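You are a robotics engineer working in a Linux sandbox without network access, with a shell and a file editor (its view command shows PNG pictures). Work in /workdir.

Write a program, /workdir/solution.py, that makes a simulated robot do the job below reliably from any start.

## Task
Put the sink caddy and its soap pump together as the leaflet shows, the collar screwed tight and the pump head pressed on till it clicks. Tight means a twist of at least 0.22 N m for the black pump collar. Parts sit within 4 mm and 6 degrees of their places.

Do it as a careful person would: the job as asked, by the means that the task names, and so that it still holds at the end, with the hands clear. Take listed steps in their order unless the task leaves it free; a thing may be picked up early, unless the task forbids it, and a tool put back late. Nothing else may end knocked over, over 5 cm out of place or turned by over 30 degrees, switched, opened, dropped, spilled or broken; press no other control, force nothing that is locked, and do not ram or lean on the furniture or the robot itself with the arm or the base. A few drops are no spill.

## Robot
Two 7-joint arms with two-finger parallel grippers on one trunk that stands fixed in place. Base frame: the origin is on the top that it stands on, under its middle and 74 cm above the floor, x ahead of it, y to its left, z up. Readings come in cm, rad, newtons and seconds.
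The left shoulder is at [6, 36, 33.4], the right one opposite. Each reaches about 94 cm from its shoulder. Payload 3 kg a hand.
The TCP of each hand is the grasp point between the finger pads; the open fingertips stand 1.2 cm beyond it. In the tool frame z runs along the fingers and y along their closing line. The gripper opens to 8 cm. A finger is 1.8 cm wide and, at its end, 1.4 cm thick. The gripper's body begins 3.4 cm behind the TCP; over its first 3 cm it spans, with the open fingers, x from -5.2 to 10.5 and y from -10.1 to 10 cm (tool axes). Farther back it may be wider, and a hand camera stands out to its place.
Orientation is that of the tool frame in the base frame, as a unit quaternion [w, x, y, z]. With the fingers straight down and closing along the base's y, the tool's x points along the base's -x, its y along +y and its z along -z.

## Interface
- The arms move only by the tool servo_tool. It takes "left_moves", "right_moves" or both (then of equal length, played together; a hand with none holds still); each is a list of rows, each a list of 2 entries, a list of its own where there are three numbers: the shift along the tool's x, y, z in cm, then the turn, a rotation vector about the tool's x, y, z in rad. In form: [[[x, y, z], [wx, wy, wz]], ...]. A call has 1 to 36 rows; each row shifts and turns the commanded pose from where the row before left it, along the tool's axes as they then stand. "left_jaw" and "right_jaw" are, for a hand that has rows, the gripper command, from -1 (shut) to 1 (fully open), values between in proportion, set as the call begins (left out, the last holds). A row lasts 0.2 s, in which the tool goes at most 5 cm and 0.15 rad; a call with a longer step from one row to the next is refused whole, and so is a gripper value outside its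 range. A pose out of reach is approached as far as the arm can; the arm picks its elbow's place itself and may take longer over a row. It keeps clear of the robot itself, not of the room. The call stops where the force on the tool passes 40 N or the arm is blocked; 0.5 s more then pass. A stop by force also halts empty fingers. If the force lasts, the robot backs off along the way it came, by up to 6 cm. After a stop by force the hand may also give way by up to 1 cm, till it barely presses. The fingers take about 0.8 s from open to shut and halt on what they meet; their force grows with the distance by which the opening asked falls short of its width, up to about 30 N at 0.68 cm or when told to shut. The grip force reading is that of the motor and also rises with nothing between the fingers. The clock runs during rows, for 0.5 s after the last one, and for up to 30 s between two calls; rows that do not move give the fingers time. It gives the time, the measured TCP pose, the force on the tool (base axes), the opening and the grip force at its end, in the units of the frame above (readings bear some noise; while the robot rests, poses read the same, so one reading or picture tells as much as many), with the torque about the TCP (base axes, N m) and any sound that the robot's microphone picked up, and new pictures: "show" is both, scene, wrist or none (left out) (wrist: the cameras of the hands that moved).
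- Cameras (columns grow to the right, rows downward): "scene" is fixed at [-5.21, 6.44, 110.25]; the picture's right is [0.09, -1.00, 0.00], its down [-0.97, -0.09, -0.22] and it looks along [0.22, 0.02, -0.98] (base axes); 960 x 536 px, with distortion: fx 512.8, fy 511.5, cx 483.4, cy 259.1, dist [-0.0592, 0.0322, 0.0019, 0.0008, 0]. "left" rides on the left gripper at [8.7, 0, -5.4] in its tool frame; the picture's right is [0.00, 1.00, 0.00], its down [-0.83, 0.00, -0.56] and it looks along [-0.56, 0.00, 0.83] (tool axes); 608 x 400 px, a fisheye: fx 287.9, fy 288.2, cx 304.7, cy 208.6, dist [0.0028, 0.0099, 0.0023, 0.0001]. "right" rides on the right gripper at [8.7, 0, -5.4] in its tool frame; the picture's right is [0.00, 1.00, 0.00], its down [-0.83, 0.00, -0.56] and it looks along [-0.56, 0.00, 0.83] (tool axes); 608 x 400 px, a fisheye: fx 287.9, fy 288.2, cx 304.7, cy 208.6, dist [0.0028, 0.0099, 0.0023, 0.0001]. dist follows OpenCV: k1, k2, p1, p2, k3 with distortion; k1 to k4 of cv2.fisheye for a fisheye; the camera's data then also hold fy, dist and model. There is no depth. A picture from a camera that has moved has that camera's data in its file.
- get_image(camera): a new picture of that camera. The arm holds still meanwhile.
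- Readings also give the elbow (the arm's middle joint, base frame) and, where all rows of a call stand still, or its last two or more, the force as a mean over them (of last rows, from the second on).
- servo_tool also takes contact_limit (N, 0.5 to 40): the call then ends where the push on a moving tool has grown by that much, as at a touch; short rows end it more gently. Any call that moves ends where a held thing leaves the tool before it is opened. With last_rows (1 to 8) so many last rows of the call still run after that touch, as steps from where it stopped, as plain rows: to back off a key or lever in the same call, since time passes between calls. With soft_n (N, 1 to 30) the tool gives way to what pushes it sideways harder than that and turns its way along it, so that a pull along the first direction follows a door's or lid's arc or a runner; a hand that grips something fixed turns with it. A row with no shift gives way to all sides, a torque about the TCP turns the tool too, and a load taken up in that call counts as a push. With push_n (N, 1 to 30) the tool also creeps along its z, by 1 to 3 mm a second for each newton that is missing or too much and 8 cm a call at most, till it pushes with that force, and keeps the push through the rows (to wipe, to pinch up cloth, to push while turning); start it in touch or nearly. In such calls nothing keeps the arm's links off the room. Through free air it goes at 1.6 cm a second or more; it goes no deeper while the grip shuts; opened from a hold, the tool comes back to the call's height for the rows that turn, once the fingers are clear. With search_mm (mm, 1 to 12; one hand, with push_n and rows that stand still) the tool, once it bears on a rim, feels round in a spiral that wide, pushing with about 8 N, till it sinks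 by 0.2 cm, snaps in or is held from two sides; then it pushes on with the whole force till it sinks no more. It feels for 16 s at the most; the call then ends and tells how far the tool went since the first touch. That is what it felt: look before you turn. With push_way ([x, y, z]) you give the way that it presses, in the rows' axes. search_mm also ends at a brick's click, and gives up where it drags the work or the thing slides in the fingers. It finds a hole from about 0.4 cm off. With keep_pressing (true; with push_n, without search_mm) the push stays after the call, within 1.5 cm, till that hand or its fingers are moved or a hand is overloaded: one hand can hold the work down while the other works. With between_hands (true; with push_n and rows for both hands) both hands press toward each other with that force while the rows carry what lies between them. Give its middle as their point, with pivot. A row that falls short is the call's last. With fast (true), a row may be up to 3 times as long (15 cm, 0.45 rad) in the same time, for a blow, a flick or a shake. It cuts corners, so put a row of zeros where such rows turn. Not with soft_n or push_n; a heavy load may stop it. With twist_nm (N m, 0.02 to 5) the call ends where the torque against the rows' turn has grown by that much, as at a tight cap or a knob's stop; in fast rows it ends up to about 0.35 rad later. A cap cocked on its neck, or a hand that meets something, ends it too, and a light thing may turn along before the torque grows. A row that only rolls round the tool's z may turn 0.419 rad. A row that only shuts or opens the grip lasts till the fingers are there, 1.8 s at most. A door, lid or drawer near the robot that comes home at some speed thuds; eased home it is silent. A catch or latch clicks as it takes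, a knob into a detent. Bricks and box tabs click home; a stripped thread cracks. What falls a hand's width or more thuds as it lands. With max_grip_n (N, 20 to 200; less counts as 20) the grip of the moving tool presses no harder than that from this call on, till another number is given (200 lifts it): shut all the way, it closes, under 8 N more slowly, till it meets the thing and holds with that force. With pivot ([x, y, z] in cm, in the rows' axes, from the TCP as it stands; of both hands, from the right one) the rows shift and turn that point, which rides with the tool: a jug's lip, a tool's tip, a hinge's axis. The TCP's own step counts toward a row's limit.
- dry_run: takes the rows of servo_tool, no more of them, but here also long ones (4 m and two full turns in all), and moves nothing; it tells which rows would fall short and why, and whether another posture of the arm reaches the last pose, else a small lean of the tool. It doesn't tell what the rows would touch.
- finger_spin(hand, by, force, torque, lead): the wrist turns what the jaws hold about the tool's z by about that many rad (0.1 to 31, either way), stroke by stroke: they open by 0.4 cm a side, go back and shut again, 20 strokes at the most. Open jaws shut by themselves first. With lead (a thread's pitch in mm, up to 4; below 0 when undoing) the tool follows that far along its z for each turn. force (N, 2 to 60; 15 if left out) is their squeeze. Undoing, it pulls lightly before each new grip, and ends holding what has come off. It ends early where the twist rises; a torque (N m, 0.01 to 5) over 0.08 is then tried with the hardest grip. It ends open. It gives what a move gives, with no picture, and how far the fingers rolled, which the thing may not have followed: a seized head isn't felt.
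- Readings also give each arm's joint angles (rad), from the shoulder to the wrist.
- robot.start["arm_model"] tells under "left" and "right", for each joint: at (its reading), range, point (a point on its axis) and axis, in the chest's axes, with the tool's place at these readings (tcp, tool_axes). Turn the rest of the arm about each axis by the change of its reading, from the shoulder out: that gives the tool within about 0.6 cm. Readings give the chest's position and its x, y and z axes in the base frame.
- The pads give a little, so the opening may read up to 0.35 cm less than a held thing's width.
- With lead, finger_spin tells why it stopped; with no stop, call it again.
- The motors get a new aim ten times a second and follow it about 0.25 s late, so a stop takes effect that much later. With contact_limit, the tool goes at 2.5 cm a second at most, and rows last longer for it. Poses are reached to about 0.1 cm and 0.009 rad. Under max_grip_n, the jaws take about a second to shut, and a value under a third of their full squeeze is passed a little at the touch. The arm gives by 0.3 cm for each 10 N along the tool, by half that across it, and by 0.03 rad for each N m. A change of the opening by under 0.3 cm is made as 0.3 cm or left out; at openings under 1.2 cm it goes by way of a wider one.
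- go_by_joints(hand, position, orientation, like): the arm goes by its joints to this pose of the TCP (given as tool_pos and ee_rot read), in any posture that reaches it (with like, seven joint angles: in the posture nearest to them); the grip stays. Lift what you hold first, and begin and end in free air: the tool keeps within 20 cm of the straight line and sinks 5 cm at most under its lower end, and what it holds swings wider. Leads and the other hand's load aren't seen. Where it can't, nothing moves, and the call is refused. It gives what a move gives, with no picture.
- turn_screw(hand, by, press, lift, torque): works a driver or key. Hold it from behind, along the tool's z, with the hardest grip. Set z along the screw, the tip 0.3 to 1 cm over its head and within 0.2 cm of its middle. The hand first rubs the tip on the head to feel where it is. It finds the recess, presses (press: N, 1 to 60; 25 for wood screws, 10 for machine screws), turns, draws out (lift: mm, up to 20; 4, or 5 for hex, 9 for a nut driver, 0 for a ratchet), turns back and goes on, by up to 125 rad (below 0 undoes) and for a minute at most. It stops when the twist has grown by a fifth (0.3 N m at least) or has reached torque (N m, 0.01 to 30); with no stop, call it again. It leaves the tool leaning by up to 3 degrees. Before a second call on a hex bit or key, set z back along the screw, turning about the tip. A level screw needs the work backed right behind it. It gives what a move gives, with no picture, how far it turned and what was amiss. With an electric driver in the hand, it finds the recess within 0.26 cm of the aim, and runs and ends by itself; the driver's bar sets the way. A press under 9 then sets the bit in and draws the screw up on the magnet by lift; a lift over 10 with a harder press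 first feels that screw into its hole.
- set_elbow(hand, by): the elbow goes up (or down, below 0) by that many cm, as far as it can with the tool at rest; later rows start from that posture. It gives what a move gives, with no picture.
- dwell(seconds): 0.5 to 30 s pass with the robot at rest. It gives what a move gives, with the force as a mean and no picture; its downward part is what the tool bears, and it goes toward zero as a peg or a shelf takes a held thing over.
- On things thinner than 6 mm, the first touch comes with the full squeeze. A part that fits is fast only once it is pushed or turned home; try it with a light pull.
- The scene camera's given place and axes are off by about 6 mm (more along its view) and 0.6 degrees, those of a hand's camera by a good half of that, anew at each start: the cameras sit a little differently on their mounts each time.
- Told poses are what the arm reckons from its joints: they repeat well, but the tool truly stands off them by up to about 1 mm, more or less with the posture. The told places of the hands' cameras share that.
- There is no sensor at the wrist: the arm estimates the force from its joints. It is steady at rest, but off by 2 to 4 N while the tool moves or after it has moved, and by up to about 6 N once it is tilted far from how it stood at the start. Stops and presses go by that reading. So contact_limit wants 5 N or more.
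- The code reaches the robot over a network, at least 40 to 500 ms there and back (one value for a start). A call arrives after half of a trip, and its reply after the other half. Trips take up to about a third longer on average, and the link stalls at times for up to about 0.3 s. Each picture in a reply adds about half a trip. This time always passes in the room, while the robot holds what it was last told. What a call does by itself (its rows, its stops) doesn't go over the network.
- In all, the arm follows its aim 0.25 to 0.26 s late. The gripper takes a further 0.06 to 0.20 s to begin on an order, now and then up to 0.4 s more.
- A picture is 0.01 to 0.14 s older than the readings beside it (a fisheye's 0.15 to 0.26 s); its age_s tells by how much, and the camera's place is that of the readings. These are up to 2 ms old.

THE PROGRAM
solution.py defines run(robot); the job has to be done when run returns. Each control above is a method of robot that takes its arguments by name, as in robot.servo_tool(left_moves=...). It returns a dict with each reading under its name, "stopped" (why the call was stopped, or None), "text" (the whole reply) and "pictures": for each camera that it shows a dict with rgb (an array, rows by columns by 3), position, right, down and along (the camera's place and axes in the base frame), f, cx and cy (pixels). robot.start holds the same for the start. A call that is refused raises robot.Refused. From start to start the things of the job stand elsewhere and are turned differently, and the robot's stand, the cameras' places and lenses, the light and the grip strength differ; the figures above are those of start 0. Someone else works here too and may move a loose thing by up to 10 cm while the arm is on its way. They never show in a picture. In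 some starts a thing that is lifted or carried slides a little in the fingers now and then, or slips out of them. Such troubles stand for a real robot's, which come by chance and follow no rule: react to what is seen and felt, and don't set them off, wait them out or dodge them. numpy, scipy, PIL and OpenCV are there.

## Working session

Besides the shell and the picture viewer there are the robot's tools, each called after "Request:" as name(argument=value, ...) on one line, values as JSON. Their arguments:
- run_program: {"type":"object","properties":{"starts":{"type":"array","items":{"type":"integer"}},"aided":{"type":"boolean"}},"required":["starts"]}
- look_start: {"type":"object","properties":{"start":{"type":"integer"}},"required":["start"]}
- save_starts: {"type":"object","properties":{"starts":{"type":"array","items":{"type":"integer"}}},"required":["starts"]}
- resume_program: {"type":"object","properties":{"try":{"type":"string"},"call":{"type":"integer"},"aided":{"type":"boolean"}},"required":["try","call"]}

Start 0 reads:
t: 0.0
left_tool_pos: [47.33, 48.07, 35.21]
left_ee_rot: [0.0, 0.0, 1.0, 0.0]
left_contact_force: [0.0, 0.0, 0.0]
left_torque: [0.0, 0.0, 0.0]
left_finger_gap: 8.0
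left_finger_force: 0.0
left_joint angles: [-0.281, -0.37, -0.003, 2.409, -0.002, 1.103, -0.283]
left_elbow: [2.41, 35.0, 65.81]
right_tool_pos: [66.94, -2.75, 28.13]
right_ee_rot: [0.0, 0.0, 1.0, 0.0]
right_contact_force: [0.0, 0.0, 0.0]
right_torque: [0.0, 0.0, 0.0]
right_finger_gap: 8.0
right_finger_force: 0.2
right_joint angles: [0.459, 0.494, 0.051, 1.506, -0.026, 1.141, 0.515]
right_elbow: [25.81, -25.79, 57.28]
chest position: [0.02, 0.0, 33.41]
chest axes: [[1.0, 0.0004, 0.0], [-0.0004, 1.0, 0.0], [0.0, 0.0, 1.0]]
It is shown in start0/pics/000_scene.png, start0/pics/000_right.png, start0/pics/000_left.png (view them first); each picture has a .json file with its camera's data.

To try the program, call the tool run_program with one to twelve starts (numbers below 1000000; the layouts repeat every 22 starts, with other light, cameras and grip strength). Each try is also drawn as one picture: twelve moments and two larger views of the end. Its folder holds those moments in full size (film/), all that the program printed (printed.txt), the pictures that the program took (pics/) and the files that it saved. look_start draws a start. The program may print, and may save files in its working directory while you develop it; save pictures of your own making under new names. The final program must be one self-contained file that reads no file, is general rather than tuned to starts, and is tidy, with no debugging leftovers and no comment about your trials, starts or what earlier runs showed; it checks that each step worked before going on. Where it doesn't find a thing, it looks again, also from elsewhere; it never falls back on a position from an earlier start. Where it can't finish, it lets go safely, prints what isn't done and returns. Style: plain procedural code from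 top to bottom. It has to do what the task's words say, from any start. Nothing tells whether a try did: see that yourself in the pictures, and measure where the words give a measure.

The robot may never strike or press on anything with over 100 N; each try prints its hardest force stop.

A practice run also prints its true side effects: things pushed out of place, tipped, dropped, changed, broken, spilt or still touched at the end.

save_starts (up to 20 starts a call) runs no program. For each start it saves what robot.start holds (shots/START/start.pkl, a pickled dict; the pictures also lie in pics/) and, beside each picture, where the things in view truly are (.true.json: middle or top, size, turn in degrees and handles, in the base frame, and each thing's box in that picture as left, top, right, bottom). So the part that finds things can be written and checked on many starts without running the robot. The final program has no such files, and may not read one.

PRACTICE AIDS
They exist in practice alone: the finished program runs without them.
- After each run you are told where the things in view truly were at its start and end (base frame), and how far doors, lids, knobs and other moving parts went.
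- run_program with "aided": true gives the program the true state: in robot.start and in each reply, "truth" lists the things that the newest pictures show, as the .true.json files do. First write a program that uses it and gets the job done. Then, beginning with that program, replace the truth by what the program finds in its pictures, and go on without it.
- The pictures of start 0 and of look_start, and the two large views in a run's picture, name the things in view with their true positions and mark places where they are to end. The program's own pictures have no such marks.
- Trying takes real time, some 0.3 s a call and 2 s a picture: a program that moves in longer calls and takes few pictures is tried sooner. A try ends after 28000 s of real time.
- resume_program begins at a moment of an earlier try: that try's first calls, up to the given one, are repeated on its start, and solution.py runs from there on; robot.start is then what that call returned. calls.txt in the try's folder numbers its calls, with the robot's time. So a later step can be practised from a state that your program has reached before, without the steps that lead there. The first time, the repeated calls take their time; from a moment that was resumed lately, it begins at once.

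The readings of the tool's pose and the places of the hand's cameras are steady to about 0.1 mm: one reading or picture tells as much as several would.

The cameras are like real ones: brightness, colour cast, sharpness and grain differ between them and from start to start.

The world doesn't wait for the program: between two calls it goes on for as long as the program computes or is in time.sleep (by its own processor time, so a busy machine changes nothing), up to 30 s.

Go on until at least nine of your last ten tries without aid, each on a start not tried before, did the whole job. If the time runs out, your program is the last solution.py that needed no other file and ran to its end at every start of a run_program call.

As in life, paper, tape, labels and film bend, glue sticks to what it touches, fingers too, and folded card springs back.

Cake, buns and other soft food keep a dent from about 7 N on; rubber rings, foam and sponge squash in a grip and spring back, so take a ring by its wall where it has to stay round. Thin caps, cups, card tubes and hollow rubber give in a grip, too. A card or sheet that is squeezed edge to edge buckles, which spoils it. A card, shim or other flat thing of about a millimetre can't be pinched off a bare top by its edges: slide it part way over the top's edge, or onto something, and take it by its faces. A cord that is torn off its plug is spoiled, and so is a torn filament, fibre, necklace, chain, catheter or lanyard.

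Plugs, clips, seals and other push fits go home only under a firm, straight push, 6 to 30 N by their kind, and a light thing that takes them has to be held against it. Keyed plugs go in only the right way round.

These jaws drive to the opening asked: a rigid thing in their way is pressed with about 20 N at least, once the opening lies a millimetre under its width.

```bash
cd /workdir; ls -laR . | head -60; cat start0/pics/*.json; nproc; python3 -V
```

```text
.:
total 16
drwxr-xr-x  4 agent agent 4096 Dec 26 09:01 .
drwxr-xr-x 22 root  root  4096 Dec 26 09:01 ..
drwxr-xr-x  2 agent agent 4096 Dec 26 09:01 pics
drwxr-xr-x  3 agent agent 4096 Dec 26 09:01 start0

./pics:
total 8
drwxr-xr-x 2 agent agent 4096 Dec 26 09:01 .
drwxr-xr-x 4 agent agent 4096 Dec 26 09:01 ..

./start0:
total 12
drwxr-xr-x 3 agent agent 4096 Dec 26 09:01 .
drwxr-xr-x 4 agent agent 4096 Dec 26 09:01 ..
drwxr-xr-x 2 agent agent 4096 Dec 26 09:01 pics

./start0/pics:
total 1256
drwxr-xr-x 2 agent agent   4096 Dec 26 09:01 .
drwxr-xr-x 3 agent agent   4096 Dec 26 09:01 ..
-rw-r--r-- 1 agent agent    266 Jan  1  1970 000_left.json
-rw-r--r-- 1 agent agent 293354 Jan  1  1970 000_left.png
-rw-r--r-- 1 agent agent    266 Jan  1  1970 000_right.json
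-rw-r--r-- 1 agent agent 344651 Jan  1  1970 000_right.png
-rw-r--r-- 1 agent agent    273 Jan  1  1970 000_scene.json
-rw-r--r-- 1 agent agent 619313 Jan  1  1970 000_scene.png
{"position": [38.69, 48.11, 40.5], "right": [0.0002, 1.0, 0.0002], "down": [0.8269, -0.0003, 0.5623], "along": [0.5623, 0.0001, -0.8269], "f": 287.9, "cx": 304.7, "cy": 208.6, "fy": 288.2, "dist": [0.0028, 0.0099, 0.0023, 0.0001], "model": "fisheye", "age_s": 0.154}{"position": [58.25, -2.72, 33.37], "right": [-0.0001, 1.0, -0.0002], "down": [0.8264, 0.0002, 0.5629], "along": [0.5629, -0.0, -0.8264], "f": 287.9, "cx": 304.7, "cy": 208.6, "fy": 288.2, "dist": [0.0028, 0.0099, 0.0023, 0.0001], "model": "fisheye", "age_s": 0.215}{"position": [-5.21, 6.44, 110.25], "right": [0.0911, -0.9958, 0.0], "down": [-0.9717, -0.0889, -0.2186], "along": [0.2177, 0.0199, -0.9758], "f": 512.8, "cx": 483.4, "cy": 259.1, "fy": 511.5, "dist": [-0.0592, 0.0322, 0.0019, 0.0008, 0], "model": "radial", "age_s": 0.078}2
Python 3.13.15
```

View /workdir/start0/pics/000_scene.png

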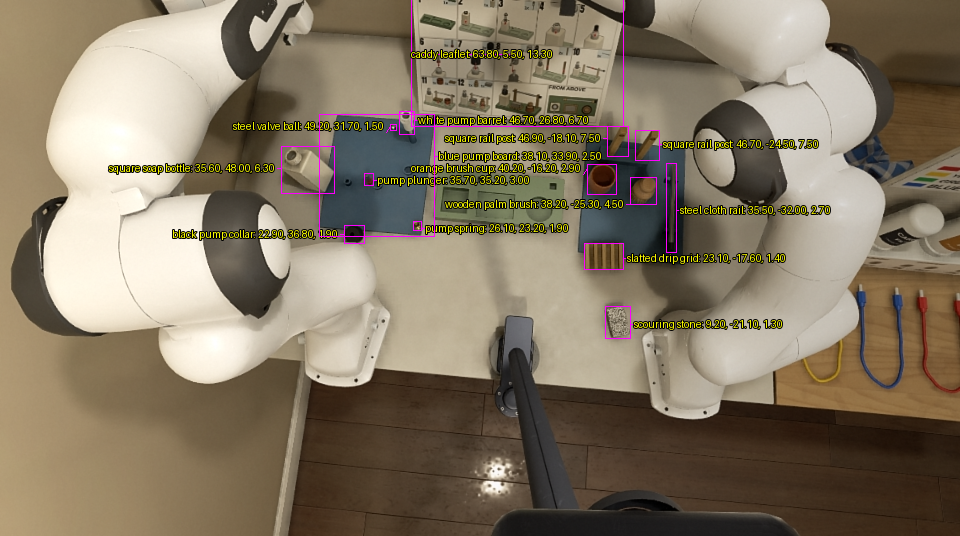

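View /workdir/start0/pics/000_right.png

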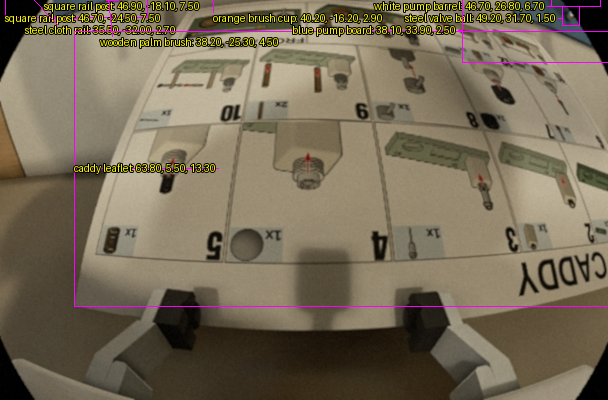

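View /workdir/start0/pics/000_left.png

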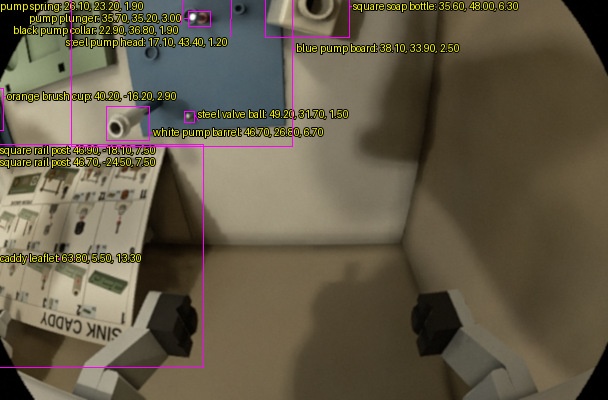

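Request:
save_starts(starts=[0,1,2,3,4,5,6,7,8,9,10,11,12,13,14,15,16,17,18,19])

```text
shots/0: start.pkl, pics/000_scene.true.json, pics/000_right.true.json, pics/000_left.true.json
shots/1: start.pkl, pics/000_scene.true.json, pics/000_right.true.json, pics/000_left.true.json
shots/2: start.pkl, pics/000_scene.true.json, pics/000_right.true.json, pics/000_left.true.json
shots/3: start.pkl, pics/000_scene.true.json, pics/000_right.true.json, pics/000_left.true.json
shots/4: start.pkl, pics/000_scene.true.json, pics/000_right.true.json, pics/000_left.true.json
shots/5: start.pkl, pics/000_scene.true.json, pics/000_right.true.json, pics/000_left.true.json
shots/6: start.pkl, pics/000_scene.true.json, pics/000_right.true.json, pics/000_left.true.json
shots/7: start.pkl, pics/000_scene.true.json, pics/000_right.true.json, pics/000_left.true.json
shots/8: start.pkl, pics/000_scene.true.json, pics/000_right.true.json, pics/000_left.true.json
shots/9: start.pkl, pics/000_scene.true.json, pics/000_right.true.json, pics/000_left.true.json
shots/10: start.pkl, pics/000_scene.true.json, pics/000_right.true.json, pics/000_left.true.json
shots/11: start.pkl, pics/000_scene.true.json, pics/000_right.true.json, pics/000_left.true.json
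shots/12: start.pkl, pics/000_scene.true.json, pics/000_right.true.json, pics/000_left.true.json
shots/13: start.pkl, pics/000_scene.true.json, pics/000_right.true.json, pics/000_left.true.json
shots/14: start.pkl, pics/000_scene.true.json, pics/000_right.true.json, pics/000_left.true.json
shots/15: start.pkl, pics/000_scene.true.json, pics/000_right.true.json, pics/000_left.true.json
shots/16: start.pkl, pics/000_scene.true.json, pics/000_right.true.json, pics/000_left.true.json
shots/17: start.pkl, pics/000_scene.true.json, pics/000_right.true.json, pics/000_left.true.json
shots/18: start.pkl, pics/000_scene.true.json, pics/000_right.true.json, pics/000_left.true.json
shots/19: start.pkl, pics/000_scene.true.json, pics/000_right.true.json, pics/000_left.true.json
```

Request:
look_start(start=1)

```text
t: 0.0
left_tool_pos: [44.56, 46.98, 35.22]
left_ee_rot: [0.0, 0.0, 1.0, 0.001]
left_contact_force: [0.0, 0.0, 0.0]
left_torque: [0.0, 0.0, 0.0]
left_finger_gap: 8.01
left_finger_force: 0.0
left_joint angles: [-0.278, -0.466, 0.0, 2.491, 0.0, 1.117, -0.276]
left_elbow: [-0.61, 34.09, 65.32]
right_tool_pos: [66.27, 1.9, 24.63]
right_ee_rot: [0.0, -0.001, 1.0, 0.0]
right_contact_force: [0.0, 0.0, 0.0]
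right_torque: [0.0, 0.0, 0.0]
right_finger_gap: 8.01
right_finger_force: 0.1
right_joint angles: [0.525, 0.586, 0.045, 1.449, -0.028, 1.107, 0.576]
right_elbow: [26.91, -23.41, 55.2]
chest position: [-0.0, -0.02, 33.39]
chest axes: [[1.0, 0.0004, 0.0], [-0.0004, 1.0, 0.0], [0.0, 0.0, 1.0]]
head pan, tilt: [0.274, 1.122]
pictures: runs/002_start1/pics/000_scene.png, runs/002_start1/pics/000_right.png, runs/002_start1/pics/000_left.png
```

```bash
cd /workdir; ls -R shots/0; cat shots/0/pics/000_scene.true.json; python3 -c "
import pickle
d=pickle.load(open('shots/0/start.pkl','rb'))
for k,v in d.items():
    if k=='pictures':
        for c,p in v.items(): print(c,{a:(b if a!='rgb' else b.shape) for a,b in p.items()})
    else: print(k,v)
"; pip list 2>/dev/null
```

```text
shots/0:
pics
start.pkl

shots/0/pics:
000_left.json
000_left.png
000_left.true.json
000_right.json
000_right.png
000_right.true.json
000_scene.json
000_scene.png
000_scene.true.json
{"time_s": 0.0, "things": [{"name": "square soap bottle", "centre": [35.6, 48.0, 6.3], "size": [5.6, 5.6, 11.6], "yaw": 75.0, "tilt": 14, "foot_top_z": [0.0, 12.6], "box": [281, 146, 334, 193]}, {"name": "white pump barrel", "centre": [46.7, 26.8, 6.7], "size": [2.9, 2.9, 11.8], "yaw": -89.0, "tilt": 0, "foot_top_z": [0.8, 12.6], "box": [399, 111, 414, 134]}, {"name": "steel valve ball", "centre": [49.2, 31.7, 1.5], "size": [1.4, 1.4, 1.4], "yaw": 37.0, "tilt": 0, "foot_top_z": [0.8, 2.2], "box": [390, 124, 396, 130]}, {"name": "pump spring", "centre": [26.1, 23.2, 1.9], "size": [1.5, 1.5, 2.2], "yaw": -16.0, "tilt": 0, "foot_top_z": [0.8, 3.0], "box": [413, 221, 421, 230]}, {"name": "pump plunger", "centre": [35.7, 35.2, 3.0], "size": [1.5, 1.5, 4.4], "yaw": -1.0, "tilt": 0, "foot_top_z": [0.8, 5.2], "box": [364, 173, 373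, 185]}, {"name": "square rail post", "centre": [46.9, -18.1, 7.5], "size": [1.4, 1.4, 13.0], "yaw": -2.0, "tilt": 0, "foot_top_z": [1.0, 14.0], "box": [607, 126, 628, 156]}, {"name": "square rail post", "centre": [46.7, -24.5, 7.5], "size": [1.4, 1.4, 13.0], "yaw": -2.0, "tilt": 0, "foot_top_z": [1.0, 14.0], "box": [635, 130, 659, 160]}, {"name": "steel cloth rail", "centre": [35.5, -32.0, 2.7], "size": [1.8, 1.8, 20.1], "yaw": -92.0, "tilt": 90, "foot_top_z": [1.6, 3.7], "box": [666, 163, 676, 252]}, {"name": "slatted drip grid", "centre": [23.1, -17.6, 1.4], "size": [8.0, 5.6, 1.4], "yaw": 96.0, "tilt": 13, "foot_top_z": [0.0, 2.8], "box": [584, 243, 623, 269]}, {"name": "scouring stone", "centre": [9.2, -21.1, 1.3], "size": [6.2, 3.8, 2.6], "yaw": -164.0, "tilt": 0, "foot_top_z": [0.0, 2.6], "box": [605, 306, 630, 338]}, {"name": "orange brush cup", "centre": [40.2, -16.2, 2.9], "size": [5.6, 5.6, 4.2], "yaw": -18.0, "tilt": 0, "foot_top_z": [0.8, 5.0], "box": [587, 164, 616, 194]}, {"name": "wooden palm brush", "centre": [38.2, -25.3, 4.5], "size": [4.6, 4.6, 7.3], "yaw": -92.0, "tilt": 0, "foot_top_z": [0.8, 8.1], "box": [630, 177, 656, 204]}, {"name": "black pump collar", "centre": [22.9, 36.8, 1.9], "size": [3.7, 3.7, 2.8], "yaw": -4.0, "tilt": 16, "foot_top_z": [0.0, 3.8], "box": [344, 225, 364, 243]}, {"name": "steel pump head", "centre": [17.1, 43.4, 1.2], "size": [2.6, 6.3, 2.4], "yaw": 161.0, "tilt": 0, "foot_top_z": [0.0, 2.4]}, {"name": "caddy leaflet", "centre": [63.8, 5.5, 13.3], "size": [42.0, 19.3, 26.5], "yaw": -89.0, "tilt": 0, "foot_top_z": [0.0, 26.5], "box": [411, -20, 623, 126]}, {"name": "blue pump board", "centre": [38.1, 33.9, 2.5], "size": [23.0, 27.6, 5.0], "yaw": -89.0, "tilt": 0, "foot_top_z": [0.0, 5.0], "box": [319, 114, 434, 236]}]}stopped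 None
text t: 0.0
left_tool_pos: [47.33, 48.07, 35.21]
left_ee_rot: [0.0, 0.0, 1.0, 0.0]
left_contact_force: [0.0, 0.0, 0.0]
left_torque: [0.0, 0.0, 0.0]
left_finger_gap: 8.0
left_finger_force: 0.0
left_joint angles: [-0.281, -0.37, -0.003, 2.409, -0.002, 1.103, -0.283]
left_elbow: [2.41, 35.0, 65.81]
right_tool_pos: [66.94, -2.75, 28.13]
right_ee_rot: [0.0, 0.0, 1.0, 0.0]
right_contact_force: [0.0, 0.0, 0.0]
right_torque: [0.0, 0.0, 0.0]
right_finger_gap: 8.0
right_finger_force: 0.2
right_joint angles: [0.459, 0.494, 0.051, 1.506, -0.026, 1.141, 0.515]
right_elbow: [25.81, -25.79, 57.28]
chest position: [0.02, 0.0, 33.41]
chest axes: [[1.0, 0.0004, 0.0], [-0.0004, 1.0, 0.0], [0.0, 0.0, 1.0]]
t 0.0
left_tool_pos [47.33, 48.07, 35.21]
left_ee_rot [0.0, 0.0, 1.0, 0.0]
left_contact_force [0.0, 0.0, 0.0]
left_torque [0.0, 0.0, 0.0]
left_finger_gap 8.0
left_finger_force 0.0
left_joint angles [-0.281, -0.37, -0.003, 2.409, -0.002, 1.103, -0.283]
left_elbow [2.41, 35.0, 65.81]
right_tool_pos [66.94, -2.75, 28.13]
right_ee_rot [0.0, 0.0, 1.0, 0.0]
right_contact_force [0.0, 0.0, 0.0]
right_torque [0.0, 0.0, 0.0]
right_finger_gap 8.0
right_finger_force 0.2
right_joint angles [0.459, 0.494, 0.051, 1.506, -0.026, 1.141, 0.515]
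right_elbow [25.81, -25.79, 57.28]
chest position [0.02, 0.0, 33.41]
chest axes [[1.0, 0.0004, 0.0], [-0.0004, 1.0, 0.0], [0.0, 0.0, 1.0]]
scene {'position': array([ -5.21,   6.44, 110.25]), 'right': array([ 0.0911, -0.9958,  0.    ]), 'down': array([-0.9717, -0.0889, -0.2186]), 'along': array([ 0.2177,  0.0199, -0.9758]), 'f': 512.8, 'cx': 483.4, 'cy': 259.1, 'fy': 511.5, 'dist': array([-0.0592,  0.0322,  0.0019,  0.0008,  0.    ]), 'model': 'radial', 'age_s': 0.078, 'rgb': (536, 960, 3)}
right {'position': array([58.25, -2.72, 33.37]), 'right': array([-1.e-04,  1.e+00, -2.e-04]), 'down': array([8.264e-01, 2.000e-04, 5.629e-01]), 'along': array([ 0.5629, -0.    , -0.8264]), 'f': 287.9, 'cx': 304.7, 'cy': 208.6, 'fy': 288.2, 'dist': array([0.0028, 0.0099, 0.0023, 0.0001]), 'model': 'fisheye', 'age_s': 0.215, 'rgb': (400, 608, 3)}
left {'position': array([38.69, 48.11, 40.5 ]), 'right': array([2.e-04, 1.e+00, 2.e-04]), 'down': array([ 8.269e-01, -3.000e-04,  5.623e-01]), 'along': array([ 5.623e-01,  1.000e-04, -8.269e-01]), 'f': 287.9, 'cx': 304.7, 'cy': 208.6, 'fy': 288.2, 'dist': array([0.0028, 0.0099, 0.0023, 0.0001]), 'model': 'fisheye', 'age_s': 0.154, 'rgb': (400, 608, 3)}
arm_model {'left': {'at': [-0.28047, -0.36966, -0.00314, 2.40803, -0.00192, 1.10357, -0.28292], 'range': [[-2.86234, 2.86234], [-1.72788, 1.72788], [-2.86234, 2.86234], [0.10472, 3.03687], [-2.86234, 2.86234], [-0.57596, 3.12414], [-3.64774, 2.07694]], 'point': [[6.0, 36.0, 0.0], [6.0, 36.0, 0.0], [-4.97, 32.84, 29.47], [2.41, 34.99, 32.45], [38.9, 45.61, 22.51], [38.9, 45.61, 22.51], [47.34, 48.07, 11.8]], 'axis': [[0.0, 0.0, -1.0], [-0.2768, 0.9609, 0.0], [0.3472, 0.1, -0.9324], [-0.2796, 0.9601, -0.0011], [-0.8572, -0.2491, 0.4507], [-0.2788, 0.9603, 0.0006], [0.0005, -0.0004, 1.0]], 'slides':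 [False, False, False, False, False, False, False], 'tcp': [47.34, 48.07, 1.8], 'tool_axes': [[-1.0, 0.0004, 0.0005], [0.0004, 1.0, 0.0004], [-0.0005, 0.0004, -1.0]]}, 'right': {'at': [0.45867, 0.49445, 0.05079, 1.50587, -0.02653, 1.14162, 0.51417], 'range': [[-2.86234, 2.86234], [-1.72788, 1.72788], [-2.86234, 2.86234], [0.10472, 3.03687], [-2.86234, 2.86234], [-0.57596, 3.12414], [-3.64774, 2.07694]], 'point': [[6.0, -36.0, 0.0], [6.0, -36.0, 0.0], [19.45, -29.36, 27.82], [25.77, -25.77, 23.91], [59.26, -7.1, 15.43], [59.26, -7.1, 15.43], [66.92, -2.77, 4.74]], 'axis': [[0.0, 0.0, 1.0], [-0.4427, 0.8967, 0.0], [0.4256, 0.2101, 0.8802], [-0.4822, 0.8757, 0.0241], [0.7917, 0.4474, -0.4159], [-0.492, 0.8706, -0.0001], [0.0001, 0.0, -1.0]], 'slides': [False, False, False, False, False, False, False], 'tcp': [66.93, -2.77, -5.26], 'tool_axes': [[-1.0, -0.0002, -0.0001], [-0.0002, 1.0, 0.0], [0.0001, 0.0, -1.0]]}}
```

View /workdir/runs/002_start1/pics/000_scene.png

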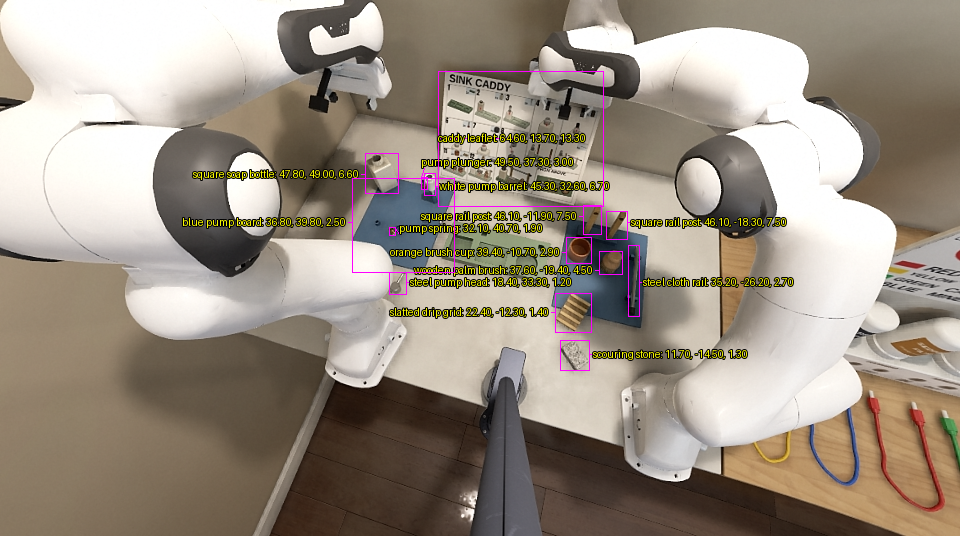

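Request:
save_starts(starts=[20,21,22,23,24,25,26,27,28,29,30,31,32,33,34,35,36,37,38,39])

```text
shots/20: start.pkl, pics/000_scene.true.json, pics/000_right.true.json, pics/000_left.true.json
shots/21: start.pkl, pics/000_scene.true.json, pics/000_right.true.json, pics/000_left.true.json
shots/22: start.pkl, pics/000_scene.true.json, pics/000_right.true.json, pics/000_left.true.json
shots/23: start.pkl, pics/000_scene.true.json, pics/000_right.true.json, pics/000_left.true.json
shots/24: start.pkl, pics/000_scene.true.json, pics/000_right.true.json, pics/000_left.true.json
shots/25: start.pkl, pics/000_scene.true.json, pics/000_right.true.json, pics/000_left.true.json
shots/26: start.pkl, pics/000_scene.true.json, pics/000_right.true.json, pics/000_left.true.json
shots/27: start.pkl, pics/000_scene.true.json, pics/000_right.true.json, pics/000_left.true.json
shots/28: start.pkl, pics/000_scene.true.json, pics/000_right.true.json, pics/000_left.true.json
shots/29: start.pkl, pics/000_scene.true.json, pics/000_right.true.json, pics/000_left.true.json
shots/30: start.pkl, pics/000_scene.true.json, pics/000_right.true.json, pics/000_left.true.json
shots/31: start.pkl, pics/000_scene.true.json, pics/000_right.true.json, pics/000_left.true.json
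shots/32: start.pkl, pics/000_scene.true.json, pics/000_right.true.json, pics/000_left.true.json
shots/33: start.pkl, pics/000_scene.true.json, pics/000_right.true.json, pics/000_left.true.json
shots/34: start.pkl, pics/000_scene.true.json, pics/000_right.true.json, pics/000_left.true.json
shots/35: start.pkl, pics/000_scene.true.json, pics/000_right.true.json, pics/000_left.true.json
shots/36: start.pkl, pics/000_scene.true.json, pics/000_right.true.json, pics/000_left.true.json
shots/37: start.pkl, pics/000_scene.true.json, pics/000_right.true.json, pics/000_left.true.json
shots/38: start.pkl, pics/000_scene.true.json, pics/000_right.true.json, pics/000_left.true.json
shots/39: start.pkl, pics/000_scene.true.json, pics/000_right.true.json, pics/000_left.true.json
```

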